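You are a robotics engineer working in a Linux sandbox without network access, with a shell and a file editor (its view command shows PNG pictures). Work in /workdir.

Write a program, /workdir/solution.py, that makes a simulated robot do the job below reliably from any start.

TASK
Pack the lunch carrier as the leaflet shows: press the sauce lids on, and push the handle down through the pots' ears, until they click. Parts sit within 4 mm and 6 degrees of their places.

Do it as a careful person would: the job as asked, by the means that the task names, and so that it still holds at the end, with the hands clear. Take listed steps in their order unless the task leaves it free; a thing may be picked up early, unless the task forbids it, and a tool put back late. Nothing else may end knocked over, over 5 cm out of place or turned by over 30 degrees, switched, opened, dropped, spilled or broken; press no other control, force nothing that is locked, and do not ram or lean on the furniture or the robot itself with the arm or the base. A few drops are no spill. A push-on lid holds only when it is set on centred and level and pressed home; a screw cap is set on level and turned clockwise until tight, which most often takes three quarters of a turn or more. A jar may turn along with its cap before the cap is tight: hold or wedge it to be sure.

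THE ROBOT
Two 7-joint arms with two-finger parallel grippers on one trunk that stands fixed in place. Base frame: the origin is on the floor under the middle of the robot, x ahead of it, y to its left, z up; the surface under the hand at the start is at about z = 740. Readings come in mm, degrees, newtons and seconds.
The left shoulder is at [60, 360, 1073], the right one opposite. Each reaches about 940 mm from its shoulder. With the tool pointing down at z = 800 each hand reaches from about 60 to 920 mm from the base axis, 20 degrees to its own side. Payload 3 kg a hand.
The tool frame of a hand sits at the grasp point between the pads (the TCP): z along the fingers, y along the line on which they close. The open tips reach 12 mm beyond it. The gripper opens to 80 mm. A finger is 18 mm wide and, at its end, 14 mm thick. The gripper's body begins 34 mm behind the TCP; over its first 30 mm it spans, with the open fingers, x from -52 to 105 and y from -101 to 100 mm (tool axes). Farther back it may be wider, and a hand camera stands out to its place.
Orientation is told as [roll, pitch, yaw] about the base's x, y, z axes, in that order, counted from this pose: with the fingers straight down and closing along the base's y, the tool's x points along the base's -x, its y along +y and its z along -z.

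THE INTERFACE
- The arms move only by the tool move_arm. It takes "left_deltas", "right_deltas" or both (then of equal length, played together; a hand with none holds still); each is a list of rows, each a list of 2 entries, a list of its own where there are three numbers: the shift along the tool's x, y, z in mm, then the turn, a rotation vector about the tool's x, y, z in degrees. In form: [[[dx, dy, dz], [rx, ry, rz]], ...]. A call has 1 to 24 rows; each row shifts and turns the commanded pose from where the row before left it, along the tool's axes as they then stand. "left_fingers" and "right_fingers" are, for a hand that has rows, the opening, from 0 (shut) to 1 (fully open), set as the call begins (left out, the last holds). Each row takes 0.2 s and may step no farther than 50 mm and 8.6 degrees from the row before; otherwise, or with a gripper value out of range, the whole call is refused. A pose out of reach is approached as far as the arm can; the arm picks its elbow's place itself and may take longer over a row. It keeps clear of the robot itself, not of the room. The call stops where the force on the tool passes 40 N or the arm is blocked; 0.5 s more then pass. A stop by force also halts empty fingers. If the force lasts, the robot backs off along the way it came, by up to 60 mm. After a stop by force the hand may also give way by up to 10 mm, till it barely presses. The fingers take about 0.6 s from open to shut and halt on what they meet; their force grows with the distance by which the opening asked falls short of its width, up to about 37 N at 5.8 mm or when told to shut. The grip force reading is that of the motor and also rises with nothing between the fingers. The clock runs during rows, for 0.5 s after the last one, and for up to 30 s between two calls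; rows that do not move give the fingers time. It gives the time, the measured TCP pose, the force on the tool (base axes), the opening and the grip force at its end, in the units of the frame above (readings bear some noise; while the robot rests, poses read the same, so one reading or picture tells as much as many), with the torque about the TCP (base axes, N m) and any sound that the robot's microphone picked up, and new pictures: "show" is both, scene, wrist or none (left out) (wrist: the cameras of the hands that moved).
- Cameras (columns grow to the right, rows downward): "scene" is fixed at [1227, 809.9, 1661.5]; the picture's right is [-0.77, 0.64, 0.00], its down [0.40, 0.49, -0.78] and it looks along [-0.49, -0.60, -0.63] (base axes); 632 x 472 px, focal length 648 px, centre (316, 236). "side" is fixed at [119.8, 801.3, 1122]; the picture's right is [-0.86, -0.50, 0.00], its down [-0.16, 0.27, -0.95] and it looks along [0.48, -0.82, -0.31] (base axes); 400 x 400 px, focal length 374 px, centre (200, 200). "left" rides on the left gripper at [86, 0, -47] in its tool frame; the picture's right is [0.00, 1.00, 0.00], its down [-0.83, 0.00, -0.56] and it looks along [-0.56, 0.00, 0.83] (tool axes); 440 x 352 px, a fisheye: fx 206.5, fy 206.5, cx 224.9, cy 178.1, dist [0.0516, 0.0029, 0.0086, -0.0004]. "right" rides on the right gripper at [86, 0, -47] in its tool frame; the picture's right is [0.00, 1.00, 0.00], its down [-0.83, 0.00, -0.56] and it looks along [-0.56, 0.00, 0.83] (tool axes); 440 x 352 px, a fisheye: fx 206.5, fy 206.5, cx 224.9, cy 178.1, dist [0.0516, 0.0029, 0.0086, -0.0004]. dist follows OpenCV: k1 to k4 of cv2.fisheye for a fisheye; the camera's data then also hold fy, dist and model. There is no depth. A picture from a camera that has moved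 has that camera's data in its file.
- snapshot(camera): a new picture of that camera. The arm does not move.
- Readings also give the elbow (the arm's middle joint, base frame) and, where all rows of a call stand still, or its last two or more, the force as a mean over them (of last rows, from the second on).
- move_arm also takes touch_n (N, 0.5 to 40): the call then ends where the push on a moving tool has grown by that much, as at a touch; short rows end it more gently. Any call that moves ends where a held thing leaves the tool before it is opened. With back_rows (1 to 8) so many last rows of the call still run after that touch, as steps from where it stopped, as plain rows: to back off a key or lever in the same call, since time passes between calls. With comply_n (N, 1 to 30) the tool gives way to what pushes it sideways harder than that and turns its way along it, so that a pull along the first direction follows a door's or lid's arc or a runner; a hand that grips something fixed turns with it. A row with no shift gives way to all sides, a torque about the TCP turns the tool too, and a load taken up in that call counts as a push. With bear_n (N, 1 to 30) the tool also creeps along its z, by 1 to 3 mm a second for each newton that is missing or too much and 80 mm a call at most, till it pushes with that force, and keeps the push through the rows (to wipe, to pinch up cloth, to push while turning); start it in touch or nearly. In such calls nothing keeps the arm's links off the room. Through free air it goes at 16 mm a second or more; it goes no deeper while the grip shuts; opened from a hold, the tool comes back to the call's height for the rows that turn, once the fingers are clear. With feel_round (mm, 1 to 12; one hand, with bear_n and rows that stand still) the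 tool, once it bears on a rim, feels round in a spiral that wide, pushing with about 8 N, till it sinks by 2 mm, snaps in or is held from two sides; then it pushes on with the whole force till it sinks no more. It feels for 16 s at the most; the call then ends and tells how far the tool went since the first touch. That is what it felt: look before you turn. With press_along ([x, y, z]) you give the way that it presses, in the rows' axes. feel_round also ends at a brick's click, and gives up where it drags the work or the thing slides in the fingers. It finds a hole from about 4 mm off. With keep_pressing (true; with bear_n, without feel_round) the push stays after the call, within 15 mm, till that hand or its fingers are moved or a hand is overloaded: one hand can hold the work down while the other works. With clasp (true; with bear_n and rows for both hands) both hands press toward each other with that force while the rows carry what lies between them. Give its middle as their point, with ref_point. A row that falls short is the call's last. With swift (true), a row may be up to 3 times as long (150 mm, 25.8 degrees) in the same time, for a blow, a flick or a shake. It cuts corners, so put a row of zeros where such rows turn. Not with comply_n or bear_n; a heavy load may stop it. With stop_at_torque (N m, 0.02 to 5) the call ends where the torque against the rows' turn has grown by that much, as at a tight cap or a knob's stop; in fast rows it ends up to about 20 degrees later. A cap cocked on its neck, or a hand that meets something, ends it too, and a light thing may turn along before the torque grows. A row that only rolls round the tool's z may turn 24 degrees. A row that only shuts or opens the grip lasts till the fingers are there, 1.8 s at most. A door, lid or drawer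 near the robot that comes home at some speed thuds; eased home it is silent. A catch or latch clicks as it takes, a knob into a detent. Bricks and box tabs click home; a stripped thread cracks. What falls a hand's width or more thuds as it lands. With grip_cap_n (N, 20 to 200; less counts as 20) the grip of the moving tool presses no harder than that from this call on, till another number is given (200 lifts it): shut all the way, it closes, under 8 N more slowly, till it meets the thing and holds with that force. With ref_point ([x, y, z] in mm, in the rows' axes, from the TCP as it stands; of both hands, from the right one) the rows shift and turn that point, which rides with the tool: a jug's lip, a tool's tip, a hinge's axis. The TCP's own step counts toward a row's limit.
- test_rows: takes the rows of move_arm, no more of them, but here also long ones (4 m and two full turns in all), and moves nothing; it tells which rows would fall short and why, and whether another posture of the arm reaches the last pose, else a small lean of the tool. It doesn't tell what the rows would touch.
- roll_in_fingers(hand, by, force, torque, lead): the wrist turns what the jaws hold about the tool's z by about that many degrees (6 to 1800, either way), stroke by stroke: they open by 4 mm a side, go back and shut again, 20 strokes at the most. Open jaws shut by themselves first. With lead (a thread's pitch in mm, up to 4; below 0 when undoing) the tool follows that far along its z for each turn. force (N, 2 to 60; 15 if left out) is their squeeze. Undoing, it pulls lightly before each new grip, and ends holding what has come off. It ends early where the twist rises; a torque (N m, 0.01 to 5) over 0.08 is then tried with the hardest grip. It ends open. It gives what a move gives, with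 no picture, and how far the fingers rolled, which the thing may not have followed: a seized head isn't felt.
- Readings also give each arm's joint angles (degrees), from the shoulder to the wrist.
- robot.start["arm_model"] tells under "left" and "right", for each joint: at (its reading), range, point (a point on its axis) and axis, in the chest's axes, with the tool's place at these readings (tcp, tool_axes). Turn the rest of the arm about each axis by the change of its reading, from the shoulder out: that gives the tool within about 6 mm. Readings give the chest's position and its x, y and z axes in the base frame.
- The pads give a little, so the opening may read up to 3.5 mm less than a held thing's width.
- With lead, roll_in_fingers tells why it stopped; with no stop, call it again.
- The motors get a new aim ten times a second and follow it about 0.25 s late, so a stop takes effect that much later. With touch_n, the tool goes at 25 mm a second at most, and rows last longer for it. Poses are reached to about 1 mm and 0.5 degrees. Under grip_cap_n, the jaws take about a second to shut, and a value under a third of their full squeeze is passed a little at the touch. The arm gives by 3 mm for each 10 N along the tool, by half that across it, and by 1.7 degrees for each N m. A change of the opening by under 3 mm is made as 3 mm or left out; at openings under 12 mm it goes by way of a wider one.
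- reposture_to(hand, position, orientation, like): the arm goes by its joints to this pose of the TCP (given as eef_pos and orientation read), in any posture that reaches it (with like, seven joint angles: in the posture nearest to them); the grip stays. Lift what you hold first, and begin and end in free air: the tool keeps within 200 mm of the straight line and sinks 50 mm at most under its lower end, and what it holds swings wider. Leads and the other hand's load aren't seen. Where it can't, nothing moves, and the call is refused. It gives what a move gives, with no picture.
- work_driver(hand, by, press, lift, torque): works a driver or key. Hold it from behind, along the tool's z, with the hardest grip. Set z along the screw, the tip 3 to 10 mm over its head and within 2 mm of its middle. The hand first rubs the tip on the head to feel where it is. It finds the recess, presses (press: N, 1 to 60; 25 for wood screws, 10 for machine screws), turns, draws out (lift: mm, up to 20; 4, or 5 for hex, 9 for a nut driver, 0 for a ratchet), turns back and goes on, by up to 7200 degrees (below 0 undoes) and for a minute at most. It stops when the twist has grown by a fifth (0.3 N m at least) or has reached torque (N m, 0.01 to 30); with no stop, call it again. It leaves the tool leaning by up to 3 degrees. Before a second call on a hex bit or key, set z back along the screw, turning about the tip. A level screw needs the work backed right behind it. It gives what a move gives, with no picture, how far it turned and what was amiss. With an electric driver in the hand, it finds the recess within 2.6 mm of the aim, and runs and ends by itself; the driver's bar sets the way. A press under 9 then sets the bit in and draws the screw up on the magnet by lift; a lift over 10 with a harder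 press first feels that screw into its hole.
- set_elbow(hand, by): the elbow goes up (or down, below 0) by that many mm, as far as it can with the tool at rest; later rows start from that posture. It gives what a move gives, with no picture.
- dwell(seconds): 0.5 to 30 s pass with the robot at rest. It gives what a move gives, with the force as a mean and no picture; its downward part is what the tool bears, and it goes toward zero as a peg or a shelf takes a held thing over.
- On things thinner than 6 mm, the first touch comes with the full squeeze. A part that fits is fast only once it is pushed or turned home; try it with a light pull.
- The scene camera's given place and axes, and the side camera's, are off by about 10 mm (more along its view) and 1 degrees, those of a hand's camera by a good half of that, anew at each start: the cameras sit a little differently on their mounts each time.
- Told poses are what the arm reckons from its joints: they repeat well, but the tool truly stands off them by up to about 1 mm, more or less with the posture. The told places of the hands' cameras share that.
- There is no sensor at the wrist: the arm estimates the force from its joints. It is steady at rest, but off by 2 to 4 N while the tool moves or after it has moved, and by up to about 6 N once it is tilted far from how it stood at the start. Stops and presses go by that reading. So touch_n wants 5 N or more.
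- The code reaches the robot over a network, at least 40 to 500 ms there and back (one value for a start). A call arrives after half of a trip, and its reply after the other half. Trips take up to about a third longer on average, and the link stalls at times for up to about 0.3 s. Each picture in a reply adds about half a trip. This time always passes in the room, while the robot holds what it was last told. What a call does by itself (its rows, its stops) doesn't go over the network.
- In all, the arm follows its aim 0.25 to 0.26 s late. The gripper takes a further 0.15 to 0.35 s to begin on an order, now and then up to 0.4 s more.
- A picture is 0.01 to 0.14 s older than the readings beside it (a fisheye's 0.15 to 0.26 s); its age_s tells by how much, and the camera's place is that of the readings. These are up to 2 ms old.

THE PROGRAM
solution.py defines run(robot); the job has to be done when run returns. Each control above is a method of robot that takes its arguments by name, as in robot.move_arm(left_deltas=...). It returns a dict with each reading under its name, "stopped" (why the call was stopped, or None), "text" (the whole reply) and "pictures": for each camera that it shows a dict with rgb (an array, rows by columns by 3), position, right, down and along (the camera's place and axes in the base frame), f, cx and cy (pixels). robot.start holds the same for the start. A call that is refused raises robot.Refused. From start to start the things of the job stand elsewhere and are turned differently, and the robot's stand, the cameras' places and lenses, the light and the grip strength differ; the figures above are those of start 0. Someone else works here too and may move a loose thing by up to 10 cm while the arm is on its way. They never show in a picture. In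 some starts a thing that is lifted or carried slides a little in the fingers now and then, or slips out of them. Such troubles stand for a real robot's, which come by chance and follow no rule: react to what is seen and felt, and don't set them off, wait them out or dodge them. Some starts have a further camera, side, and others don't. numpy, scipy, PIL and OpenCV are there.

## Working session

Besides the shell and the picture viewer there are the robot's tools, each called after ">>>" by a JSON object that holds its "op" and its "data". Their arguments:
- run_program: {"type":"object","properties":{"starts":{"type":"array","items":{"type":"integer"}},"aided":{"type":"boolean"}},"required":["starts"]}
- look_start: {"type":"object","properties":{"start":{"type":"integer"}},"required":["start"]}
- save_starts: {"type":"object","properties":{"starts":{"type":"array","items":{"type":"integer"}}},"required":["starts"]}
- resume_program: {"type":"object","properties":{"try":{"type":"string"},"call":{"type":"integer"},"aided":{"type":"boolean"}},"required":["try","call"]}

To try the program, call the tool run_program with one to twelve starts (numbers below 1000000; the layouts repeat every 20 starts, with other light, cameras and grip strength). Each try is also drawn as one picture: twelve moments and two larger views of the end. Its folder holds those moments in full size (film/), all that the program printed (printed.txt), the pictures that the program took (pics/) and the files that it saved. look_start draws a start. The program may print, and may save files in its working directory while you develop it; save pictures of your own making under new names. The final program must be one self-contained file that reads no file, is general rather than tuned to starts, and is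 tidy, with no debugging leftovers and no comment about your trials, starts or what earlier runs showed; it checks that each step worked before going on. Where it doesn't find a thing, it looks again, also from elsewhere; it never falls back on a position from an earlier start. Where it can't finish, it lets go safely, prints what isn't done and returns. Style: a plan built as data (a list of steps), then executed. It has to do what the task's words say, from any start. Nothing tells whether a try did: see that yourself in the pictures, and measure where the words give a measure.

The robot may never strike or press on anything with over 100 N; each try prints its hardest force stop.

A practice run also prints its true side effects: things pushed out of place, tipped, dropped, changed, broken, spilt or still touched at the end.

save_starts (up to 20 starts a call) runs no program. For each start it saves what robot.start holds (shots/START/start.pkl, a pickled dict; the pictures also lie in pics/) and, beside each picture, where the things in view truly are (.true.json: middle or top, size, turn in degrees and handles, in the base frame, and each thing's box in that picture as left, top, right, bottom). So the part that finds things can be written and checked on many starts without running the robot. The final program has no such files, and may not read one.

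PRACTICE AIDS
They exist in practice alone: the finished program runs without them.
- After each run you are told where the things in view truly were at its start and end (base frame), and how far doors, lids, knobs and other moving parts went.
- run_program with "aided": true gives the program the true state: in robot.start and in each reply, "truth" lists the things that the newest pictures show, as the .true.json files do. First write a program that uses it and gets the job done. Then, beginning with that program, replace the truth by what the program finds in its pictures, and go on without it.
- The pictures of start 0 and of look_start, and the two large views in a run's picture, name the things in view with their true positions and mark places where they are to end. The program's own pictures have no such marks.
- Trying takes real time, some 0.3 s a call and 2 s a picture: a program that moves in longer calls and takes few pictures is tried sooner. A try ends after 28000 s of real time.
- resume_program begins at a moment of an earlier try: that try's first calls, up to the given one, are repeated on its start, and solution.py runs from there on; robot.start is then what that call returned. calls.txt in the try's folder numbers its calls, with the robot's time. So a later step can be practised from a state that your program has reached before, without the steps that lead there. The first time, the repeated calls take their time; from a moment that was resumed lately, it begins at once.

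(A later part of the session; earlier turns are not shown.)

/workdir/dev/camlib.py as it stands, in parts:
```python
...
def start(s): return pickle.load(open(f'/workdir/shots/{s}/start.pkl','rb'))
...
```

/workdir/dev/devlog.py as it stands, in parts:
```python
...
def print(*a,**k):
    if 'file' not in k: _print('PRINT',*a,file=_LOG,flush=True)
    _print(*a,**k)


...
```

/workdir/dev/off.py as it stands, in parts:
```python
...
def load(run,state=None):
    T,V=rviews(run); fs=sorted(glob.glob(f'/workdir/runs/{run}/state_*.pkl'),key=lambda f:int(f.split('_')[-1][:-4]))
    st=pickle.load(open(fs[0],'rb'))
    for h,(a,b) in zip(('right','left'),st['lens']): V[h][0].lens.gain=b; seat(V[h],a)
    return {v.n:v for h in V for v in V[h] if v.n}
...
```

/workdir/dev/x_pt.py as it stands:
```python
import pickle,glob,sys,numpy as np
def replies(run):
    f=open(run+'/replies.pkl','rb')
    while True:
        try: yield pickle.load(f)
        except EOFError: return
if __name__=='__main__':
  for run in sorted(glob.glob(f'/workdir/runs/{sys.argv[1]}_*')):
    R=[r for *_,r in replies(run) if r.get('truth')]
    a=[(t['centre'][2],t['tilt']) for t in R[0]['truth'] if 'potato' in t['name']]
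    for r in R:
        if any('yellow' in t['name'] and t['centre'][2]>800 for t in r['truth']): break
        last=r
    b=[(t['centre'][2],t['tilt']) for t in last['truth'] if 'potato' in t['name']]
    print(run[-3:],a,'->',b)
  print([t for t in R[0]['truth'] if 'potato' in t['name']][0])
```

```bash
cd /workdir/dev; python3 x_pt.py 028; for s in 800 801 809 811 813 818 820 821 833 810; do echo == $s; grep -h 'TOP\|ROLL' ../runs/028_start$s/log.txt | cut -c1-170; done
```

```text
800 [(764.0, 0), (756.0, 180), (764.0, 0), (764.0, 0)] -> [(769.0, 0), (769.0, 0), (769.0, 0), (769.0, 0)]
801 [(756.0, 180), (764.0, 0), (764.0, 0), (764.0, 0)] -> [(769.0, 0), (769.0, 0), (769.0, 0), (769.0, 0)]
802 [(764.0, 0), (764.0, 0), (764.0, 0), (756.0, 0)] -> [(769.0, 0), (769.0, 0), (769.0, 0), (769.0, 0)]
804 [(764.0, 0), (756.0, 0), (764.0, 0), (764.0, 0)] -> [(769.0, 0), (769.0, 0), (769.0, 0), (769.0, 0)]
809 [(757.0, 162), (764.0, 0), (764.0, 0), (764.0, 0)] -> [(771.0, 104), (769.0, 0), (769.0, 0), (769.0, 0)]
810 [(764.0, 0), (764.0, 0), (764.0, 0), (764.0, 0)] -> [(769.0, 0), (769.0, 0), (769.0, 0), (769.0, 0)]
811 [(756.0, 180), (764.0, 0), (764.0, 0), (764.0, 0)] -> [(769.0, 0), (769.0, 0), (769.0, 0), (769.0, 0)]
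813 [(758.0, 130), (764.0, 0), (764.0, 0), (764.0, 0)] -> [(769.0, 0), (769.0, 0), (769.0, 0), (769.0, 0)]
818 [(757.0, 130), (764.0, 0), (764.0, 0), (764.0, 0)] -> [(769.0, 0), (769.0, 0), (769.0, 0), (769.0, 0)]
820 [(764.0, 0), (756.0, 180), (764.0, 0), (764.0, 0)] -> [(769.0, 0), (769.0, 0), (769.0, 0), (769.0, 0)]
821 [(756.0, 180), (764.0, 0), (764.0, 0), (764.0, 0)] -> [(772.0, 64), (769.0, 0), (769.0, 0), (769.0, 0)]
833 [(758.0, 130), (764.0, 0), (764.0, 0), (764.0, 0)] -> [(772.0, 64), (769.0, 0), (769.0, 0), (769.0, 0)]
{'name': 'boiled potato', 'centre': [828.0, -447.0, 758.0], 'size': [38.0, 39.0, 33.0], 'yaw': -169.0, 'tilt': 130, 'foot_top_z': [733.0, 783.0]}
== 800
TOP tilt 0 toward 0 | true-est [ 1.   0.2 -0.4] tilt 0
TOP tilt 0 toward 0 | true-est [0.5 0.2 0.2] tilt 0
TOP tilt 0 toward 0 | true-est [ 0.1  0.1 -0.3] tilt 0
TOP tilt 0 toward 0 | true-est [0.4 0.2 0.3] tilt 0
TOP tilt 0 toward 0 | true-est [-0.   0.7 -0.3] tilt 0
TOP tilt 0 toward 0 | true-est [-0.5 -0.9  0.3] tilt 0
TOP tilt 177 toward -7 | true-est [-0.1  1.  -0.8] tilt 180
ROLL 177 -> 115 right cost 146 potato[ 821.1 -340.   740.4]y135.0t0.0 pick [ 821.1 -343.4  764.1]rpy[ -0. -25.  90.] put [452.4 -86.5 770.5]rpy[ -0.  40. 120.]
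TOP tilt 177 toward -7 | true-est [-0.2  0.4 -0.7] tilt 180
ROLL 115 -> 50 right cost 84 potato[454.6 -90.5 748. ]y0.0t0.0 pick [457.2 -95.  770.5]rpy[ -0.  40. -60.] put [454.1 -69.3 771.7]rpy[ -0. -25.  75.]
TOP tilt 105 toward -65 | true-est [-1.1 -0.6  1.7] tilt 104
ROLL 41 -> 5 left cost 27 potato[454.5 -65.7 748. ]y0.0t0.0 pick [454.5 -65.7 772.4]rpy[   0.    0. -120.] put [450.  -67.3 770.5]rpy[   0.   40. -165.]
ROLL 41 -> 5 left cost 27 potato[451.7 -79.  748. ]y0.0t0.0 pick [452.1 -77.4 772.2]rpy[   0.  -12. -105.] put [451.4 -67.  771.5]rpy[   0.   28. -165.]
TOP tilt 0 toward 0 | true-est [-1.9 -1.1 -0.3] tilt 0
TOP tilt 0 toward 0 | true-est [-1.3 -1.6 -0.4] tilt 0
TOP tilt 0 toward 0 | true-est [-0.7  0.4  0.4] tilt 0
TOP tilt 0 toward 0 | true-est [0.8 0.2 0.3] tilt 0
== 801
TOP tilt 0 toward 0 | true-est [ 1.1  1.5 -0.5] tilt 0
TOP tilt 0 toward 0 | true-est [0.5 0.1 0.2] tilt 0
TOP tilt 0 toward 0 | true-est [0.6 0.5 0.2] tilt 0
TOP tilt 0 toward 0 | true-est [ 1.4  0.9 -0.6] tilt 0
TOP tilt 0 toward 0 | true-est [1.5 0.1 0.2] tilt 0
TOP tilt 0 toward 0 | true-est [ 0.   1.3 -0.4] tilt 0
TOP tilt 0 toward 0 | true-est [ 0.5 -0.9  0.1] tilt 0
TOP tilt 177 toward -7 | true-est [ 1.1  0.1 -0.7] tilt 180
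ROLL 177 -> 115 right cost 148 potato[ 814.9 -444.1  740.3]y120.0t0.0 pick [ 814.  -447.4  763.9]rpy[ -0. -25.  75.] put [ 530.  -436.9  770.5]rpy[ 0. 40. 90.]
TOP tilt 175 toward -145 | true-est [ 0.8  0.2 -0.7] tilt 180
ROLL 111 -> 46 right cost 74 potato[ 529.9 -442.   748. ]y0.0t0.0 pick [ 529.9 -445.4  771.7]rpy[ -0. -25.  90.] put [ 555.  -436.9  770.5]rpy[ 0. 40. 90.]
TOP tilt 126 toward -93 | true-est [ 0.  -0.7  0.1] tilt 130
ROLL 126 -> 61 right cost 89 potato[ 534.  -446.3  748.5]y0.0t0.0 pick [ 534.  -449.7  772.1]rpy[ -0. -25.  90.] put [ 555.  -436.9  770.5]rpy[ 0. 40. 90.]
TOP tilt 126 toward -93 | true-est [ 0.2 -0.7  0.2] tilt 130
ROLL 61 -> 4 right cost 32 potato[ 555.  -441.9  748. ]y0.0t0.0 pick [ 555.  -445.3  771.7]rpy[ -0. -25.  90.] put [ 555.  -436.9  770.5]rpy[ 0. 40. 90.]
TOP tilt 67 toward -95 | true-est [ 0.7  0.3 -1.3] tilt 64
TOP tilt 0 toward 0 | true-est [ 0.9  0.8 -0.5] tilt 0
TOP tilt 0 toward 0 | true-est [0.  1.1 0.2] tilt 0
== 809
TOP tilt 0 toward 0 | true-est [ 2.1  1.2 -0.4] tilt 0
TOP tilt 0 toward 0 | true-est [-0.2  1.5  0.4] tilt 0
TOP tilt 0 toward 0 | true-est [ 0.8  0.3 -0.5] tilt 0
TOP tilt 0 toward 0 | true-est [1.4 0.7 0.5] tilt 0
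TOP tilt 0 toward 0 | true-est [ 1.5  1.3 -0.4] tilt 0
TOP tilt 0 toward 0 | true-est [1.4 1.4 0.4] tilt 0
TOP tilt 165 toward 142 | true-est [-1.1  1.2  0.3] tilt 162
ROLL 165 -> 105 right cost 145 potato[ 826.1 -345.2  740.3]y30.0t0.0 pick [ 821.2 -346.6  762.8]rpy[   0.   40. -165.] put [ 676.6 -244.   771.7]rpy[ -0. -25.  -0.]
TOP tilt 160 toward 123 | true-est [-0.2  1.5  0.5] tilt 162
ROLL 108 -> 44 right cost 77 potato[ 680.1 -244.   748. ]y0.0t0.0 pick [ 683.  -245.7  771.7]rpy[  0. -25. 150.] put [ 676.4 -240.4  770.5]rpy[  0.  40. 135.]
TOP tilt 0 toward 0 | true-est [1.2 0.2 1.3] tilt 104
TOP tilt 100 toward -8 | true-est [ 0.5 -0.4  1.7] tilt 104
ROLL 100 -> 36 right cost 70 potato[ 676.5 -250.6  747.9]y105.0t0.0 pick [ 679.8 -251.5  771.6]rpy[  0. -25. 165.] put [ 676.4 -240.4  770.5]rpy[  0.  40. 135.]
TOP tilt 0 toward 0 | true-est [1.1 0.4 1.3] tilt 104
TOP tilt 100 toward -8 | true-est [ 0.6 -0.8  1.6] tilt 104
ROLL 100 -> 36 right cost 70 potato[ 676.4 -250.2  748. ]y105.0t0.0 pick [ 679.6 -251.1  771.6]rpy[  0. -25. 165.] put [ 676.4 -240.4  770.5]rpy[  0.  40. 135.]
TOP tilt 0 toward 0 | true-est [1.1 0.2 1.3] tilt 104
TOP tilt 100 toward -8 | true-est [ 0.9 -0.6  1.6] tilt 104
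ROLL 100 -> 36 right cost 70 potato[ 676.1 -250.4  748. ]y105.0t0.0 pick [ 679.4 -251.2  771.6]rpy[  0. -25. 165.] put [ 676.4 -240.4  770.5]rpy[  0.  40. 135.]
TOP tilt 0 toward 0 | true-est [1.1 0.5 1.2] tilt 104
TOP tilt 100 toward -8 | true-est [ 0.6 -0.6  1.6] tilt 104
ROLL 100 -> 36 right cost 70 potato[ 676.4 -250.4  748. ]y105.0t0.0 pick [ 679.6 -251.3  771.6]rpy[  0. -25. 165.] put [ 676.4 -240.4  770.5]rpy[  0.  40. 135.]
TOP tilt 0 toward 0 | true-est [1.  0.4 1.2] tilt 104
TOP tilt 100 toward -8 | true-est [ 0.6 -0.5  1.7] tilt 104
ROLL 100 -> 36 right cost 70 potato[ 676.4 -250.5  747.9]y105.0t0.0 pick [ 679.6 -251.4  771.5]rpy[  0. -25. 165.] put [ 676.4 -240.4  770.5]rpy[  0.  40. 135.]
TOP tilt 0 toward 0 | true-est [0.8 0.3 1.2] tilt 104
TOP tilt 100 toward -8 | true-est [ 0.8 -0.7  1.7] tilt 104
ROLL 100 -> 36 right cost 70 potato[ 676.2 -250.3  747.9]y105.0t0.0 pick [ 679.4 -251.2  771.6]rpy[  0. -25. 165.] put [ 676.4 -240.4  770.5]rpy[  0.  40. 135.]
TOP tilt 0 toward 0 | true-est [1.2 0.4 1.5] tilt 104
TOP tilt 100 toward -8 | true-est [ 0.7 -0.6  1.7] tilt 104
ROLL 100 -> 36 right cost 70 potato[ 676.3 -250.4  747.9]y105.0t0.0 pick [ 679.6 -251.3  771.6]rpy[  0. -25. 165.] put [ 676.4 -240.4  770.5]rpy[  0.  40. 135.]
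TOP tilt 0 toward 0 | true-est [0.9 0.3 1.1] tilt 104
TOP tilt 100 toward -8 | true-est [ 0.8 -0.7  1.6] tilt 104
ROLL 100 -> 36 right cost 70 potato[ 676.2 -250.3  748. ]y105.0t0.0 pick [ 679.5 -251.1  771.6]rpy[  0. -25. 165.] put [ 676.4 -240.4  770.5]rpy[  0.  40. 135.]
TOP tilt 0 toward 0 | true-est [0.7 0.4 1.3] tilt 104
TOP tilt 100 toward -8 | true-est [ 0.7 -0.8  1.7] tilt 104
TOP tilt 100 toward -8 | true-est [ 0.6 -0.8  1.6] tilt 104
TOP tilt 100 toward -60 | true-est [-0.4 -0.3  2.5] tilt 104
== 811
TOP tilt 0 toward 0 | true-est [-0.5 -0.3 -0.5] tilt 0
TOP tilt 0 toward 0 | true-est [-0.7 -0.6  0.1] tilt 0
TOP tilt 0 toward 0 | true-est [-0.9  1.4 -0.4] tilt 0
TOP tilt 0 toward 0 | true-est [ 0.3 -0.2  0. ] tilt 0
TOP tilt 0 toward 0 | true-est [ 0.9  0.9 -0.4] tilt 0
TOP tilt 0 toward 0 | true-est [0.1 0.6 0.1] tilt 0
TOP tilt 177 toward -7 | true-est [-0.5 -0.2 -0.6] tilt 180
ROLL 177 -> 117 right cost 149 potato[ 818.5 -462.8  740.2]y0.0t0.0 pick [ 814.  -460.2  762.7]rpy[  0.  40. 150.] put [ 726.7 -391.9  771.7]rpy[ -0. -25.  15.]
TOP tilt 177 toward -7 | true-est [-0.6  0.1 -0.6] tilt 180
ROLL 117 -> 54 right cost 94 potato[ 730.2 -390.6  748. ]y0.0t0.0 pick [ 733.5 -390.6  771.7]rpy[  0. -25. 180.] put [ 726.4 -387.4  770.5]rpy[  0.  40. 135.]
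TOP tilt 132 toward 20 | true-est [1.1 1.8 0.1] tilt 130
ROLL 132 -> 80 right cost 110 potato[ 734.9 -394.8  748.5]y0.0t0.0 pick [ 738.1 -392.9  772. ]rpy[ 0. 28. 30.] put [ 726.7 -391.9  771.7]rpy[  0. -25.  15.]
TOP tilt 132 toward 20 | true-est [-0.8  0.5  0.5] tilt 130
ROLL 80 -> 16 right cost 56 potato[ 729.5 -391.3  748. ]y0.0t0.0 pick [ 732.9 -391.3  771.7]rpy[  0. -25. 180.] put [ 726.4 -387.4  770.5]rpy[  0.  40. 135.]
TOP tilt 107 toward 7 | true-est [1.1 0.9 1.2] tilt 104
ROLL 107 -> 48 right cost 86 potato[ 734.9 -388.9  748.4]y-0.0t0.0 pick [ 738.1 -389.8  772.1]rpy[  0. -25. 165.] put [ 726.4 -387.4  770.5]rpy[  0.  40. 135.]
TOP tilt 107 toward 7 | true-est [1.6 0.7 1.3] tilt 104
ROLL 48 -> 9 right cost 35 potato[ 730.1 -391.1  748. ]y0.0t0.0 pick [ 732.  -391.6  772.2]rpy[  0.  14. -15.] put [ 726.7 -391.9  771.7]rpy[  0. -25.  15.]
TOP tilt 31 toward 35 | true-est [-0.1  0.1  1.6] tilt 30
ROLL 31 -> 6 right cost 28 potato[ 723.1 -382.1  748. ]y-0.0t0.0 pick [ 723.1 -382.1  772.4]rpy[ 0.  0. 30.] put [ 726.7 -391.9  771.7]rpy[ -0. -25.  15.]
TOP tilt 31 toward 35 | true-est [-0.2  0.2  1.7] tilt 30
TOP tilt 0 toward 0 | true-est [ 0.  -0.2 -0.6] tilt 0
TOP tilt 0 toward 0 | true-est [-0.3  1.4  0. ] tilt 0
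== 813
TOP tilt 0 toward 0 | true-est [ 1.   2.3 -0.5] tilt 0
TOP tilt 0 toward 0 | true-est [-0.3  0.9  0.3] tilt 0
TOP tilt 0 toward 0 | true-est [ 1.   1.6 -0.4] tilt 0
TOP tilt 0 toward 0 | true-est [-0.   0.5  0.5] tilt 0
TOP tilt 0 toward 0 | true-est [-0.1  1.6 -0.4] tilt 0
TOP tilt 0 toward 0 | true-est [-0.8  0.9  0.4] tilt 0
TOP tilt 131 toward -170 | true-est [-2.1  0.4  1.4] tilt 130
ROLL 131 -> 67 right cost 101 potato[ 830.1 -446.4  740.2]y30.0t0.0 pick [ 824.9 -446.4  762.8]rpy[  0.  40. 180.] put [ 701.7 -343.9  771.7]rpy[ -0. -25.  15.]
TOP tilt 131 toward -170 | true-est [-0.2  1.5  1.7] tilt 130
ROLL 67 -> 7 right cost 41 potato[ 704.2 -343.1  748. ]y0.0t0.0 pick [ 708.6 -340.5  770.5]rpy[-0. 40. 30.] put [ 701.7 -343.9  771.7]rpy[ -0. -25.  15.]
TOP tilt 62 toward 15 | true-est [0.1 1.3 2.7] tilt 64
TOP tilt 0 toward 0 | true-est [-0.3  2.  -0.4] tilt 0
TOP tilt 0 toward 0 | true-est [-0.   0.2  0.5] tilt 0
== 818
TOP tilt 0 toward 0 | true-est [ 0.7  1.1 -0.5] tilt 0
TOP tilt 0 toward 0 | true-est [-0.5  1.7  0.3] tilt 0
TOP tilt 0 toward 0 | true-est [-0.6  0.8 -0.5] tilt 0
TOP tilt 0 toward 0 | true-est [-0.6  0.9  0.3] tilt 0
TOP tilt 0 toward 0 | true-est [-75.1 -17.7  -0.4] tilt 0
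TOP tilt 0 toward 0 | true-est [-1.   0.2 -0.4] tilt 0
TOP tilt 0 toward 0 | true-est [-0.6  0.4  0.3] tilt 0
TOP tilt 133 toward -150 | true-est [-1.4  0.1  0.6] tilt 130
ROLL 133 -> 69 right cost 105 potato[ 828.4 -333.1  740. ]y90.0t0.0 pick [ 823.5 -334.5  762.5]rpy[   0.   40. -165.] put [454.1 -72.3 771.7]rpy[ -0. -25.  75.]
TOP tilt 128 toward -157 | true-est [-1.2  1.   0.5] tilt 130
ROLL 64 -> 8 left cost 34 potato[453.1 -69.4 748. ]y0.0t0.0 pick [453.1 -66.  771.7]rpy[  0. -25. -90.] put [450.  -70.3 770.5]rpy[   0.   40. -165.]
TOP tilt 60 toward 80 | true-est [-0.2  3.4  1.6] tilt 64
TOP tilt 0 toward 0 | true-est [-0.4  0.1 -0.1] tilt 0
TOP tilt 0 toward 0 | true-est [0.  0.1 0.3] tilt 0
== 820
TOP tilt 0 toward 0 | true-est [ 2.2  0.5 -0.5] tilt 0
TOP tilt 0 toward 0 | true-est [2.  0.6 0.2] tilt 0
TOP tilt 0 toward 0 | true-est [ 1.   1.6 -0.3] tilt 0
TOP tilt 0 toward 0 | true-est [1.2 0.8 0.3] tilt 0
TOP tilt 0 toward 0 | true-est [ 1.   0.6 -0.5] tilt 0
TOP tilt 0 toward 0 | true-est [ 0.3 -0.2  0.2] tilt 0
TOP tilt 177 toward -7 | true-est [ 0.4  0.7 -0.7] tilt 180
ROLL 177 -> 115 right cost 146 potato[ 820.6 -339.7  740.3]y135.0t0.0 pick [ 820.6 -343.1  763.9]rpy[ -0. -25.  90.] put [ 530.  -385.9  770.5]rpy[ 0. 40. 90.]
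TOP tilt 177 toward -7 | true-est [ 0.4  0.4 -0.5] tilt 180
ROLL 115 -> 50 right cost 75 potato[ 530.2 -390.1  748. ]y0.0t0.0 pick [ 530.2 -393.5  771.7]rpy[ -0. -25.  90.] put [ 530.  -385.9  770.5]rpy[ 0. 40. 90.]
TOP tilt 131 toward -85 | true-est [ 0.3 -2.   1.2] tilt 130
ROLL 131 -> 66 right cost 91 potato[ 532.7 -393.   748.4]y-0.0t0.0 pick [ 532.7 -396.4  772.1]rpy[ -0. -25.  90.] put [ 530.  -385.9  770.5]rpy[ 0. 40. 90.]
TOP tilt 131 toward -85 | true-est [ 0.3 -2.1  1.2] tilt 130
ROLL 66 -> 4 right cost 29 potato[ 530.  -391.4  748. ]y0.0t0.0 pick [ 530.  -394.8  771.7]rpy[ -0. -25.  90.] put [ 530.  -385.9  770.5]rpy[ 0. 40. 90.]
TOP tilt 61 toward -90 | true-est [-0.3 -1.3  2.3] tilt 64
TOP tilt 0 toward 0 | true-est [ 0.3 -0.  -0.5] tilt 0
TOP tilt 0 toward 0 | true-est [0.5 0.6 0.3] tilt 0
== 821
TOP tilt 0 toward 0 | true-est [ 0.1  0.4 -0.4] tilt 0
TOP tilt 0 toward 0 | true-est [-1.   0.2 -0.1] tilt 0
TOP tilt 0 toward 0 | true-est [ 0.8  0.6 -0.5] tilt 0
TOP tilt 0 toward 0 | true-est [-0.4 -0.8  0.1] tilt 0
TOP tilt 0 toward 0 | true-est [-0.3 -0.2 -0.4] tilt 0
TOP tilt 0 toward 0 | true-est [-1.2 -0.1 -0. ] tilt 0
TOP tilt 177 toward -7 | true-est [ 1.2  0.  -0.6] tilt 180
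ROLL 177 -> 115 right cost 148 potato[ 814.8 -444.   740.2]y120.0t0.0 pick [ 814.  -447.3  763.9]rpy[ -0. -25.  75.] put [ 530.  -436.9  770.5]rpy[ 0. 40. 90.]
TOP tilt 175 toward -145 | true-est [ 0.8 -0.1 -0.5] tilt 180
ROLL 175 -> 111 right cost 144 potato[ 814.7 -449.5  740.1]y-0.0t0.0 pick [ 813.9 -452.7  763.8]rpy[ -0. -25.  75.] put [ 530.  -436.9  770.5]rpy[ 0. 40. 90.]
TOP tilt 126 toward 78 | true-est [ 1.3  2.3 -1.4] tilt 130
ROLL 126 -> 61 right cost 101 potato[ 813.7 -450.3  743. ]y0.0t0.0 pick [ 814.6 -447.1  766.7]rpy[   0.  -25. -105.] put [ 530.  -436.9  770.5]rpy[ 0. 40. 90.]
TOP tilt 133 toward 73 | true-est [1.2 2.7 1.3] tilt 130
ROLL 68 -> 3 right cost 31 potato[ 529.2 -440.7  748. ]y0.0t0.0 pick [ 529.2 -444.1  771.7]rpy[ -0. -25.  90.] put [ 530.  -436.9  770.5]rpy[ 0. 40. 90.]
TOP tilt 0 toward 0 | true-est [-1.1  1.2 -0.8] tilt 64
TOP tilt 65 toward -83 | true-est [-2.  -0.7  2.5] tilt 64
ROLL 65 -> 7 right cost 34 potato[ 530.  -439.3  748.1]y15.0t0.0 pick [ 530.  -442.6  771.8]rpy[ -0. -25.  90.] put [ 530.  -436.9  770.5]rpy[ 0. 40. 90.]
TOP tilt 0 toward 0 | true-est [-0.9  1.1 -0.6] tilt 64
TOP tilt 65 toward -83 | true-est [-1.9 -0.9  2.5] tilt 64
ROLL 65 -> 7 right cost 34 potato[ 529.9 -439.1  748.1]y15.0t0.0 pick [ 529.9 -442.5  771.7]rpy[ -0. -25.  90.] put [ 530.  -436.9  770.5]rpy[ 0. 40. 90.]
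TOP tilt 0 toward 0 | true-est [-1.1  1.3 -0.8] tilt 64
TOP tilt 65 toward -83 | true-est [-1.9 -0.7  2.5] tilt 64
ROLL 65 -> 7 right cost 34 potato[ 529.9 -439.3  748.1]y15.0t0.0 pick [ 529.9 -442.7  771.8]rpy[ -0. -25.  90.] put [ 530.  -436.9  770.5]rpy[ 0. 40. 90.]
TOP tilt 0 toward 0 | true-est [-1.   1.  -0.4] tilt 64
TOP tilt 65 toward -83 | true-est [-1.8 -0.8  2.5] tilt 64
ROLL 65 -> 7 right cost 34 potato[ 529.8 -439.2  748.1]y15.0t0.0 pick [ 529.8 -442.5  771.7]rpy[ -0. -25.  90.] put [ 530.  -436.9  770.5]rpy[ 0. 40. 90.]
TOP tilt 0 toward 0 | true-est [-1.   1.3 -0.8] tilt 64
TOP tilt 65 toward -83 | true-est [-2.  -0.8  2.5] tilt 64
ROLL 65 -> 7 right cost 34 potato[ 530.  -439.2  748.1]y15.0t0.0 pick [ 530.  -442.6  771.8]rpy[ -0. -25.  90.] put [ 530.  -436.9  770.5]rpy[ 0. 40. 90.]
TOP tilt 0 toward 0 | true-est [-1.   1.2 -0.9] tilt 64
TOP tilt 65 toward -83 | true-est [-1.8 -0.7  2.5] tilt 64
ROLL 65 -> 7 right cost 34 potato[ 529.8 -439.3  748.1]y15.0t0.0 pick [ 529.8 -442.7  771.8]rpy[ -0. -25.  90.] put [ 530.  -436.9  770.5]rpy[ 0. 40. 90.]
TOP tilt 0 toward 0 | true-est [-0.9 -0.9  2.4] tilt 64
TOP tilt 65 toward -83 | true-est [-2.  -0.7  2.5] tilt 64
TOP tilt 65 toward -83 | true-est [-2.2 -0.6  2.5] tilt 64
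TOP tilt 64 toward 35 | true-est [0.9 0.6 3.1] tilt 64
== 833
TOP tilt 0 toward 0 | true-est [-0.1  1.3 -0.4] tilt 0
TOP tilt 0 toward 0 | true-est [-1.6  0.6 -0.2] tilt 0
TOP tilt 0 toward 0 | true-est [ 0.6  1.4 -0.5] tilt 0
TOP tilt 0 toward 0 | true-est [ 0.1  0.  -0.1] tilt 0
TOP tilt 0 toward 0 | true-est [-0.1  0.4 -0.4] tilt 0
TOP tilt 0 toward 0 | true-est [-0.7  0.7 -0.2] tilt 0
TOP tilt 131 toward -170 | true-est [-1.9 -0.2  1.6] tilt 130
ROLL 131 -> 67 right cost 102 potato[ 829.9 -446.8  740. ]y30.0t0.0 pick [ 824.7 -446.8  762.5]rpy[  0.  40. 180.] put [ 701.7 -343.9  771.7]rpy[ -0. -25.  15.]
TOP tilt 131 toward -170 | true-est [-0.3  0.9  1.7] tilt 130
ROLL 67 -> 7 right cost 41 potato[ 704.7 -342.6  748. ]y0.0t0.0 pick [ 709.2 -340.   770.5]rpy[-0. 40. 30.] put [ 701.7 -343.9  771.7]rpy[ -0. -25.  15.]
ROLL 67 -> 7 right cost 41 potato[ 704.4 -346.2  748.2]y-0.0t0.0 pick [ 708.8 -343.6  770.7]rpy[-0. 40. 30.] put [ 701.7 -343.9  771.7]rpy[ -0. -25.  15.]
ROLL 67 -> 7 right cost 41 potato[ 704.3 -346.1  748.1]y-0.0t0.0 pick [ 708.8 -343.5  770.6]rpy[-0. 40. 30.] put [ 701.7 -343.9  771.7]rpy[ -0. -25.  15.]
ROLL 67 -> 7 right cost 41 potato[ 703.8 -346.5  748.1]y-0.0t0.0 pick [ 708.3 -343.9  770.7]rpy[-0. 40. 30.] put [ 701.7 -343.9  771.7]rpy[ -0. -25.  15.]
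ROLL 67 -> 7 right cost 41 potato[ 704.  -346.5  748.2]y-0.0t0.0 pick [ 708.4 -343.9  770.7]rpy[-0. 40. 30.] put [ 701.7 -343.9  771.7]rpy[ -0. -25.  15.]
ROLL 67 -> 7 right cost 41 potato[ 704.  -346.6  748.1]y-0.0t0.0 pick [ 708.4 -344.   770.6]rpy[-0. 40. 30.] put [ 701.7 -343.9  771.7]rpy[ -0. -25.  15.]
ROLL 67 -> 7 right cost 41 potato[ 703.8 -346.5  748.1]y-0.0t0.0 pick [ 708.3 -343.9  770.7]rpy[-0. 40. 30.] put [ 701.7 -343.9  771.7]rpy[ -0. -25.  15.]
ROLL 67 -> 7 right cost 41 potato[ 703.9 -346.6  748.1]y-0.0t0.0 pick [ 708.3 -344.   770.7]rpy[-0. 40. 30.] put [ 701.7 -343.9  771.7]rpy[ -0. -25.  15.]
ROLL 67 -> 7 right cost 41 potato[ 704.  -346.5  748.2]y-0.0t0.0 pick [ 708.5 -343.9  770.7]rpy[-0. 40. 30.] put [ 701.7 -343.9  771.7]rpy[ -0. -25.  15.]
TOP tilt 62 toward 15 | true-est [0.8 0.1 2.6] tilt 64
TOP tilt 65 toward 55 | true-est [1.2 1.4 2.8] tilt 64
== 810
TOP tilt 0 toward 0 | true-est [ 1.2  1.2 -0.4] tilt 0
TOP tilt 0 toward 0 | true-est [ 0.1  1.3 -0.5] tilt 0
TOP tilt 0 toward 0 | true-est [-0.3  0.6  0.4] tilt 0
TOP tilt 0 toward 0 | true-est [ 1.   0.5 -0.4] tilt 0
TOP tilt 0 toward 0 | true-est [0.6 0.1 0.2] tilt 0
TOP tilt 177 toward -7 | true-est [-0.9  0.9 -0.8] tilt 180
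ROLL 177 -> 117 right cost 147 potato[ 526.9 -265.9  748.4]y30.0t0.0 pick [ 524.  -267.6  772. ]rpy[ -0. -25.  30.] put [ 455.  -213.9  770.5]rpy[ 0. 40. 90.]
TOP tilt 177 toward -7 | true-est [-0.8  1.  -0.8] tilt 180
ROLL 117 -> 54 right cost 83 potato[ 454.5 -219.8  748. ]y0.0t0.0 pick [ 455.4 -223.1  771.7]rpy[  0. -25. 105.] put [ 455.  -213.9  770.5]rpy[-0. 40. 90.]
TOP tilt 104 toward -85 | true-est [ 0.4 -1.6  1.6] tilt 104
ROLL 40 -> 0 right cost 27 potato[ 454.7 -219.1  748. ]y0.0t0.0 pick [ 454.7 -219.1  772.4]rpy[ 0.  0. 75.] put [ 455.  -213.9  770.5]rpy[ 0. 40. 90.]
ROLL 40 -> 0 right cost 27 potato[ 457.8 -206.6  748. ]y-0.0t0.0 pick [ 457.8 -206.6  772.4]rpy[ 0.  0. 75.] put [ 455.  -213.9  770.5]rpy[ 0. 40. 90.]
TOP tilt 0 toward 0 | true-est [ 0.1  1.5 -0.4] tilt 0
TOP tilt 0 toward 0 | true-est [-0.4  1.3 -0.3] tilt 0
TOP tilt 0 toward 0 | true-est [-0.2  0.9  0.3] tilt 0
TOP tilt 0 toward 0 | true-est [ 0.1  2.2 -0.5] tilt 0
TOP tilt 0 toward 0 | true-est [0.6 1.4 0.2] tilt 0
```

```bash
cd /workdir/dev; cat lg.sh; grep -n -A7 'ROLL 67' ../runs/028_start833/log.txt | head -30 | cut -c1-260; echo; grep -n -A9 'ROLL 67' ../runs/028_start813/log.txt | head -14 | cut -c1-260; python3 - <<'E'
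import pickle
s=pickle.load(open('/workdir/shots/0/start.pkl','rb')) if __import__('os').path.exists('/workdir/shots/0/start.pkl') else None
if s:
    for j in s['arm_model']['right']['joints'] if isinstance(s['arm_model']['right'],dict) and 'joints' in s['arm_model']['right'] else [s['arm_model']['right']]: print(j)
E
```

```text
#!/bin/bash
# lg.sh run start : condensed log
grep -v '^   #' /workdir/runs/$1_start$2/log.txt | grep -v 'THREAD True calls [34] \|STATE\|TAG set\|TAG inspect\|SCENE\|FOLLOW True' | sed 's/  */ /g' | cut -c1-${3:-150}
163:ROLL 67 -> 7 right cost 41 potato[ 704.7 -342.6  748. ]y0.0t0.0 pick [ 709.2 -340.   770.5]rpy[-0. 40. 30.] put [ 701.7 -343.9  771.7]rpy[ -0. -25.  15.]
164-TAG take right cost 41 potato[ 704.7 -342.6  748. ]y0.0t0.0 pick [ 709.2 -340.   770.5]rpy[-0. 40. 30.] put [ 701.7 -343.9  771.7]rpy[ -0. -25.  15.]
165-   #110 r t265 n13  {'fingers': 0.6} [708.4, -340.2, 900.6] [-0.1, 39.7, 30.1] F [-1.0, 0.3, 0.7] g 48.3 0.0 J [ 12  57  -9  55  -9 104 -25]
166-   #111 r t266 n1  {'show': 'wrist'} [708.4, -340.2, 900.3] [0.0, 39.7, 30.1] F [-1.1, 0.4, 0.9] g 48.3 0.1 J [ 12  57  -9  55  -9 104 -25]
167-   #112 r t269 n7   [727.8, -332.6, 822.0] [0.0, 39.6, 30.1] F [-0.6, 0.2, 0.8] g 48.3 0.0 J [  9  83  -7  19  -9 115 -25] right hand out of reach, approached as far as the arm can: row 6 (row 6: the arm is stretched; short by 7.0 mm and 0.0 degrees)
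168-PRINT a potato into each quarter of the blue pot: the right hand did not arrive: out of reach
169-   #113 r t271 n5  {'fingers': 0.68} [727.4, -332.1, 822.5] [0.0, 39.7, 30.1] F [-0.2, -0.3, 0.8] g 54.3 0.0 J [  9  83  -7  19  -9 115 -25]
170-   #114 r t272 n7   [727.9, -330.6, 824.8] [0.0, 39.7, 30.1] F [-1.7, -0.7, -0.6] g 54.3 0.0 J [  9  82  -7  20  -9 114 -25] right hand out of reach, approached as far as the arm can: row 2 (row 2: the arm is stretched; short by 7.0 mm and 0.0 degrees)
--
189:ROLL 67 -> 7 right cost 41 potato[ 704.4 -346.2  748.2]y-0.0t0.0 pick [ 708.8 -343.6  770.7]rpy[-0. 40. 30.] put [ 701.7 -343.9  771.7]rpy[ -0. -25.  15.]
190-TAG take right cost 41 potato[ 704.4 -346.2  748.2]y-0.0t0.0 pick [ 708.8 -343.6  770.7]rpy[-0. 40. 30.] put [ 701.7 -343.9  771.7]rpy[ -0. -25.  15.]
191-   #128 l t308 n9   [481.0, 520.4, 1039.6] [0.1, 0.1, 0.0] F [0.2, -0.3, -1.0] g 80.2 0.1
192-   #129 r t311 n12  {'fingers': 0.6} [708.7, -342.8, 900.6] [-0.2, 40.1, 30.1] F [-1.3, -0.1, 0.2] g 48.6 0.0 J [  9  57  -5  54 -12 105 -24]
193-   #130 r t312 n1  {'show': 'wrist'} [708.5, -343.0, 900.5] [-0.1, 40.0, 30.0] F [-0.8, 0.4, 0.3] g 48.6 0.0 J [  9  57  -5  54 -12 105 -24]
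194-   #131 r t315 n7   [728.1, -331.9, 821.3] [-0.1, 40.0, 30.0] F [-0.7, -0.5, 0.8] g 48.6 0.0 J [  9  80  -5  24 -11 113 -24] right hand out of reach, approached as far as the arm can: row 6 (row 6: the arm is stretched; short by 6.0 mm and 0.0 degrees)
195-PRINT a potato into each quarter of the blue pot: the right hand did not arrive: out of reach
196-   #132 r t317 n5  {'fingers': 0.68} [728.0, -331.8, 821.5] [-0.1, 40.0, 30.0] F [-0.6, -0.4, 0.9] g 54.7 0.1 J [  9  80  -5  24 -11 113 -24]
--
234:ROLL 67 -> 7 right cost 41 potato[ 704.3 -346.1  748.1]y-0.0t0.0 pick [ 708.8 -343.5  770.6]rpy[-0. 40. 30.] put [ 701.7 -343.9  771.7]rpy[ -0. -25.  15.]
235-TAG take right cost 41 potato[ 704.3 -346.1  748.1]y-0.0t0.0 pick [ 708.8 -343.5  770.6]rpy[-0. 40. 30.] put [ 701.7 -343.9  771.7]rpy[ -0. -25.  15.]
236-   #163 l t390 n7   [479.5, 520.5, 1039.4] [0.0, -0.2, -0.1] F [1.0, -1.5, 0.5] g 80.2 0.1
237-   #164 r t393 n12  {'fingers': 0.6} [708.6, -343.6, 899.5] [0.0, 40.2, 29.8] F [-0.6, 0.3, 1.0] g 47.9 0.2 J [  5  57   2  54 -17 106 -22]
238-   #165 r t394 n1  {'show': 'wrist'} [708.5, -344.0, 899.8] [-0.1, 40.1, 29.8] F [-0.7, 0.3, 1.0] g 47.9 0.0 J [  5  57   2  54 -17 106 -22]
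239-   #166 r t396 n7   [727.3, -331.4, 820.7] [-0.1, 40.1, 29.8] F [0.7, -1.0, -0.9] g 47.9 0.1 J [  8  80   0  25 -16 112 -23] right hand out of reach, approached as far as the arm can: row 6 (row 6: the arm is stretched; short by 6.0 mm and 0.0 degrees)
240-PRINT a potato into each quarter of the blue pot: the right hand did not arrive: out of reach
241-   #167 r t399 n5  {'fingers': 0.67} [727.4, -331.5, 821.1] [-0.1, 40.0, 29.8] F [0.4, -1.0, -0.8] g 54.0 0.1 J [  8  80   0  25 -16 112 -23]
--
297:ROLL 67 -> 7 right cost 41 potato[ 703.8 -346.5  748.1]y-0.0t0.0 pick [ 708.3 -343.9  770.7]rpy[-0. 40. 30.] put [ 701.7 -343.9  771.7]rpy[ -0. -25.  15.]
298-TAG take right cost 41 potato[ 703.8 -346.5  748.1]y-0.0t0.0 pick [ 708.3 -343.9  770.7]rpy[-0. 40. 30.] put [ 701.7 -343.9  771.7]rpy[ -0. -25.  15.]
299-   #214 l t511 n10   [479.6, 520.2, 1039.8] [-0.1, -0.2, 0.2] F [1.0, 1.2, -1.0] g 80.2 0.0

163:ROLL 67 -> 7 right cost 41 potato[ 704.2 -343.1  748. ]y0.0t0.0 pick [ 708.6 -340.5  770.5]rpy[-0. 40. 30.] put [ 701.7 -343.9  771.7]rpy[ -0. -25.  15.]
164-TAG take right cost 41 potato[ 704.2 -343.1  748. ]y0.0t0.0 pick [ 708.6 -340.5  770.5]rpy[-0. 40. 30.] put [ 701.7 -343.9  771.7]rpy[ -0. -25.  15.]
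165-   #110 r t251 n13  {'fingers': 0.6} [708.2, -340.7, 900.7] [0.3, 39.9, 30.3] F [0.1, 0.0, 2.7] g 48.2 0.0 J [ 11  57  -8  55 -10 105 -25]
166-   #111 r t252 n1  {'show': 'wrist'} [708.3, -340.8, 900.7] [0.3, 39.8, 30.3] F [0.1, 0.1, 2.9] g 48.2 0.1 J [ 11  57  -8  55 -10 105 -25]
167-   #112 r t255 n7   [727.9, -330.5, 815.9] [0.2, 39.9, 30.2] F [-0.6, -1.3, 4.5] g 48.2 0.1 J [ 10  80  -8  26  -8 111 -25] right hand out of reach, approached as far as the arm can: row 7 (row 7: the arm is stretched; short by 15.0 mm and 0.0 degrees)
168-   #113 r t256 n1  {'show': 'wrist'} [727.8, -330.3, 816.0] [0.3, 39.9, 30.3] F [-0.6, -1.3, 4.5] g 48.2 0.2 J [ 10  80  -8  26  -8 111 -25]
169-TOP tilt 62 toward 15 | true-est [0.1 1.3 2.7] tilt 64
170-   #114 r t258 n7  {'touch_n': 10} [718.4, -336.1, 786.5] [0.3, 39.8, 30.3] F [-0.7, -0.5, 4.7] g 48.2 0.0 J [ 13  73 -14  44  -2 101 -26]
171-   #115 r t261 n8  {'touch_n': 7} [707.5, -342.8, 770.6] [0.3, 39.8, 30.3] F [-0.2, 0.3, 4.6] g 48.2 0.1 J [ 14  70 -14  52  -2  95 -25]
172-   #116 r t263 n5  {'grip_cap_n': 20.0, 'fingers': 0.0} [707.5, -342.7, 770.8] [0.2, 40.2, 30.2] F [-0.7, 0.3, 4.1] g 37.0 17.4 J [ 14  70 -14  51  -3  96 -25]
{'at': [10.11, 5.08, 5.15, 117.69, -0.56, 57.2, 15.47], 'range': [[-164.0, 164.0], [-99.0, 99.0], [-164.0, 164.0], [6.0, 174.0], [-164.0, 164.0], [-33.0, 179.0], [-209.0, 119.0]], 'point': [[60.0, -360.0, 0.0], [60.0, -360.0, 0.0], [87.5, -355.1, 314.8], [166.8, -333.4, 307.5], [521.2, -235.8, 169.2], [521.2, -235.8, 169.2], [606.1, -212.2, 62.3]], 'axis': [[0.0, 0.0, 1.0], [-0.1756, 0.9845, 0.0], [0.0871, 0.0155, 0.9961], [-0.2628, 0.9648, 0.0079], [0.8104, 0.2252, -0.5409], [-0.2679, 0.9634, -0.0003], [0.001, 0.0, -1.0]], 'slides': [False, False, False, False, False, False, False], 'tcp': [606.2,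 -212.2, -37.7], 'tool_axes': [[-1.0, -0.0012, -0.001], [-0.0012, 1.0, 0.0], [0.001, 0.0, -1.0]]}
```

```bash
cd /workdir/dev; f=../runs/028_start801/log.txt; n=$(grep -n 'does not go down' $f | head -1 | cut -d: -f1); sed -n "$((n-48)),$((n+8))p" $f | sed 's/  */ /g' | cut -c1-190
```

```text
 #243 r t494 n3 [663.2, -123.4, 876.6] [0.1, 7.1, 135.2] F [0.6, 0.3, -2.1] g 34.6 17.6
 #244 r t495 n2 [663.2, -123.0, 851.7] [0.1, 7.1, 135.2] F [0.9, -0.4, -0.2] g 34.6 17.4
 #245 r t498 n9 {'touch_n': 7} [662.9, -122.8, 832.5] [0.1, 7.1, 135.2] F [0.4, 1.6, -0.6] g 34.6 17.6
LOWER short 1.2 end [ 666.4 -127.4 797.4]y135.0t0.0 is [ 666.7 -126.6 806.1]y135.1t0.0
THREAD True calls 3 is [ 666.7 -126.6 806.1]y135.1t0.0
 #246 r t500 n5 {'fingers': 0.51} [663.0, -122.9, 831.6] [0.1, 7.1, 135.2] F [0.6, 1.3, -0.1] g 40.6 0.0
 #247 r t502 n7 [658.4, -119.3, 876.3] [0.1, 7.1, 135.2] F [0.3, -0.3, -2.1] g 40.6 0.1
TAG inspect corn slice
 #248 r t503 n2 [619.2, -79.3, 921.8] [-0.3, 17.8, 134.7] F [-0.1, 2.1, -1.4] g 40.6 0.1
 #249 r t504 n1 {'show': 'wrist'} [619.4, -79.6, 921.6] [-0.2, 17.8, 134.7] F [0.5, 1.6, -1.2] g 40.6 0.0
FOLLOW True yellow pot[ 639.2 -100.1 792.9]y90.0t0.0 moved [-0.2 0.3] 0.0 agree 0.90 | true-est [-0.2 0.1 0.1] tilt 0 yaw -0.0
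CHECK corn slice err [0.2 0.3 0. ]y-0.0t0.0 agree 0.90 shift [ 1.3 -0.4] | true-est [-0.1 -0.3 0.6] tilt 0
STATE 249
TAG take right cost 2 green pot[468.4 10.1 747.9]y89.0t0.1 pick [405.5 -1.2 790.1]rpy[ 0. 0. 100.] put [ 577.7 -112.8 880. ]rpy[ 0. 0. 101.]
 #250 r t507 n10 {'fingers': 0.28} [405.4, -1.5, 919.8] [0.0, -0.1, 100.4] F [0.8, -0.4, -1.8] g 22.8 0.0
 #251 r t508 n1 {'show': 'wrist'} [405.3, -1.6, 919.9] [0.0, -0.1, 100.4] F [0.8, -0.6, -1.7] g 22.8 0.1
 #252 r t510 n6 [406.3, -1.0, 829.7] [0.2, 0.0, 99.9] F [1.7, -0.2, -0.6] g 22.8 0.0
 #253 r t511 n1 {'show': 'wrist'} [406.3, -0.9, 830.0] [0.1, 0.0, 100.0] F [1.8, -0.1, -0.7] g 22.8 0.1
 #254 r t512 n2 {'touch_n': 10} [406.3, -1.3, 809.8] [0.1, 0.0, 100.0] F [1.8, -0.3, -3.0] g 22.8 0.0
 #255 r t514 n7 {'touch_n': 7} [406.2, -1.7, 789.9] [0.1, 0.0, 100.0] F [0.4, -0.5, -3.1] g 22.8 0.1
 #256 r t516 n5 {'grip_cap_n': 200, 'fingers': 0.0} [406.3, -1.6, 790.0] [0.0, 0.0, 100.1] F [0.7, 0.1, -3.2] g 1.8 32.5
 #257 r t518 n6 [406.3, -1.7, 814.8] [0.1, 0.1, 100.0] F [1.5, -0.6, -0.8] g 1.4 32.6
TOOK True green pot[469.3 9.9 748.1]y88.7t0.1 | true-est [-1.3 -0.9 7.9] tilt 2 yaw 0.3
TAG set green pot
 #258 r t522 n12 [648.2, -43.2, 939.7] [-0.2, 0.3, 101.3] F [0.8, 1.1, -2.1] g 1.4 32.8
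 #259 r t522 n1 {'show': 'wrist'} [648.0, -43.1, 940.2] [0.1, 0.3, 101.3] F [0.7, 1.5, -2.4] g 1.4 32.6
HOLD green pot slide 0.0 agree 0.15 used False | true-est [ -1.6 -0.7 -17.4] tilt 3 yaw 0.0
FOLLOW True yellow pot[ 638.6 -100.2 792.9]y90.0t0.0 moved [-0.8 -0.2] 0.0 agree 0.89 | true-est [0.4 0.2 0.1] tilt 0 yaw -0.0
 #260 r t524 n6 [576.1, -113.6, 925.0] [0.1, 0.3, 101.3] F [1.4, 0.4, -4.6] g 1.4 32.4
 #261 r t526 n2 [576.2, -113.9, 899.9] [0.1, 0.3, 101.3] F [0.8, 1.5, -3.6] g 1.4 33.1
 #262 r t527 n9 {'touch_n': 7} [576.2, -113.4, 897.4] [0.0, 0.4, 101.4] F [0.9, 3.0, -3.1] g 1.4 33.2 stopped in row 4 (right hand): the force on the tool changed by as much as was asked; th
LOWER short 17.6 end [ 639.7 -100.6 837.9]y90.0t0.0 is [ 638.9 -100.6 855.7]y90.1t0.3
 #263 r t528 n3 [577.4, -111.6, 901.3] [0.2, -0.4, 101.3] F [-0.1, 0.9, -5.1] g 1.4 33.4
 #264 r t530 n9 {'touch_n': 7} [577.3, -111.3, 894.7] [-0.1, 0.0, 101.3] F [0.1, 1.3, -3.3] g 1.4 33.4 stopped in row 5 (right hand): the force on the tool changed by as much as was asked; t
 #265 r t532 n4 [577.9, -115.8, 898.8] [0.4, -0.1, 101.5] F [-0.1, 2.6, -2.9] g 1.4 33.2
 #266 r t533 n8 {'touch_n': 7} [577.2, -116.0, 894.4] [0.2, 0.0, 101.4] F [1.3, 2.1, -2.3] g 1.4 33.3 stopped in row 5 (right hand): the force on the tool changed by as much as was asked; th
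 #267 r t534 n3 [575.1, -113.9, 898.2] [0.4, 0.0, 101.3] F [0.8, 2.6, -4.0] g 1.4 33.4
 #268 r t536 n8 {'touch_n': 7} [575.3, -114.3, 897.3] [0.4, 0.0, 101.3] F [1.2, 3.3, -3.3] g 1.4 33.6 stopped in row 4 (right hand): the force on the tool changed by as much as was asked; th
 #269 r t538 n4 [578.8, -112.5, 901.5] [0.1, 0.2, 101.3] F [-0.7, 0.7, -3.5] g 1.4 32.6
 #270 r t539 n9 {'touch_n': 7} [578.8, -113.7, 895.0] [-0.4, 0.1, 101.4] F [0.6, 1.7, -1.9] g 1.4 33.4 stopped in row 6 (right hand): the force on the tool changed by as much as was asked; t
 #271 r t541 n4 [577.6, -109.1, 898.8] [0.6, 0.6, 101.2] F [0.3, -2.2, -1.5] g 1.4 33.0
 #272 r t542 n8 {'touch_n': 7} [577.3, -109.3, 894.9] [0.5, 0.4, 101.2] F [1.6, 0.4, -3.4] g 1.4 32.9 stopped in row 5 (right hand): the force on the tool changed by as much as was asked; th
 #273 r t545 n8 [576.9, -116.3, 899.0] [0.4, 0.1, 101.4] F [0.3, 1.8, -3.4] g 1.4 33.4
 #274 r t546 n8 {'touch_n': 7} [577.1, -116.4, 894.7] [0.0, 0.2, 101.4] F [1.1, 2.8, -1.8] g 1.4 33.9 stopped in row 5 (right hand): the force on the tool changed by as much as was asked; th
 #275 r t548 n4 [573.8, -114.0, 898.8] [0.1, 0.2, 101.3] F [2.2, 1.8, -1.4] g 1.4 32.9
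 #276 r t549 n8 {'touch_n': 7} [573.7, -113.4, 894.6] [0.1, 0.1, 101.3] F [2.0, 2.0, -2.9] g 1.4 33.1 stopped in row 5 (right hand): the force on the tool changed by as much as was asked; th
 #277 r t551 n4 [580.2, -114.3, 898.9] [0.5, 0.1, 101.4] F [-1.5, 2.3, -1.6] g 1.4 33.1
 #278 r t552 n8 {'touch_n': 7} [580.1, -114.2, 897.4] [0.4, 0.2, 101.4] F [2.3, 2.0, -2.3] g 1.4 32.9 stopped in row 4 (right hand): the force on the tool changed by as much as was asked; th
PRINT the green pot onto the yellow one: the green pot does not go down to its place
 #279 r t554 n6 [580.3, -114.3, 919.9] [0.2, 0.1, 101.3] F [0.9, 1.4, -1.3] g 0.0 25.3 stopped in row 5 (right hand): the held thing left the tool; the commanded pose is now the measured one
PRINT the green pot onto the yellow one: the right hand did not arrive: stopped in row 5 (right hand): the held thing left the tool; the commanded pose is now the measured one
 #280 r t556 n5 {'fingers': 0.07} [580.3, -114.4, 919.9] [0.2, 0.1, 101.3] F [0.8, 1.4, -1.6] g 5.9 0.0
 #281 r t558 n7 [580.8, -114.4, 965.2] [0.2, 0.1, 101.3] F [1.9, -1.1, -1.1] g 5.9 0.0
TAG survey green pot
 #282 r t562 n18 {'fingers': 1.0} [620.1, -140.1, 1009.9] [0.0, 15.0, 0.1] F [-0.3, 0.3, -0.4] g 80.1 0.0
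 #283 r t563 n1 {'show': 'wrist'} [620.1, -140.1, 1009.9] [0.0, 15.0, 0.2] F [-0.4, 0.3, -0.4] g 80.1 0.0
 #284 r t566 n9 {'fingers': 1.0} [619.9, -359.8, 1009.5] [0.1, 14.9, 0.2] F [3.1, 1.0, -0.3] g 80.1 0.0
```

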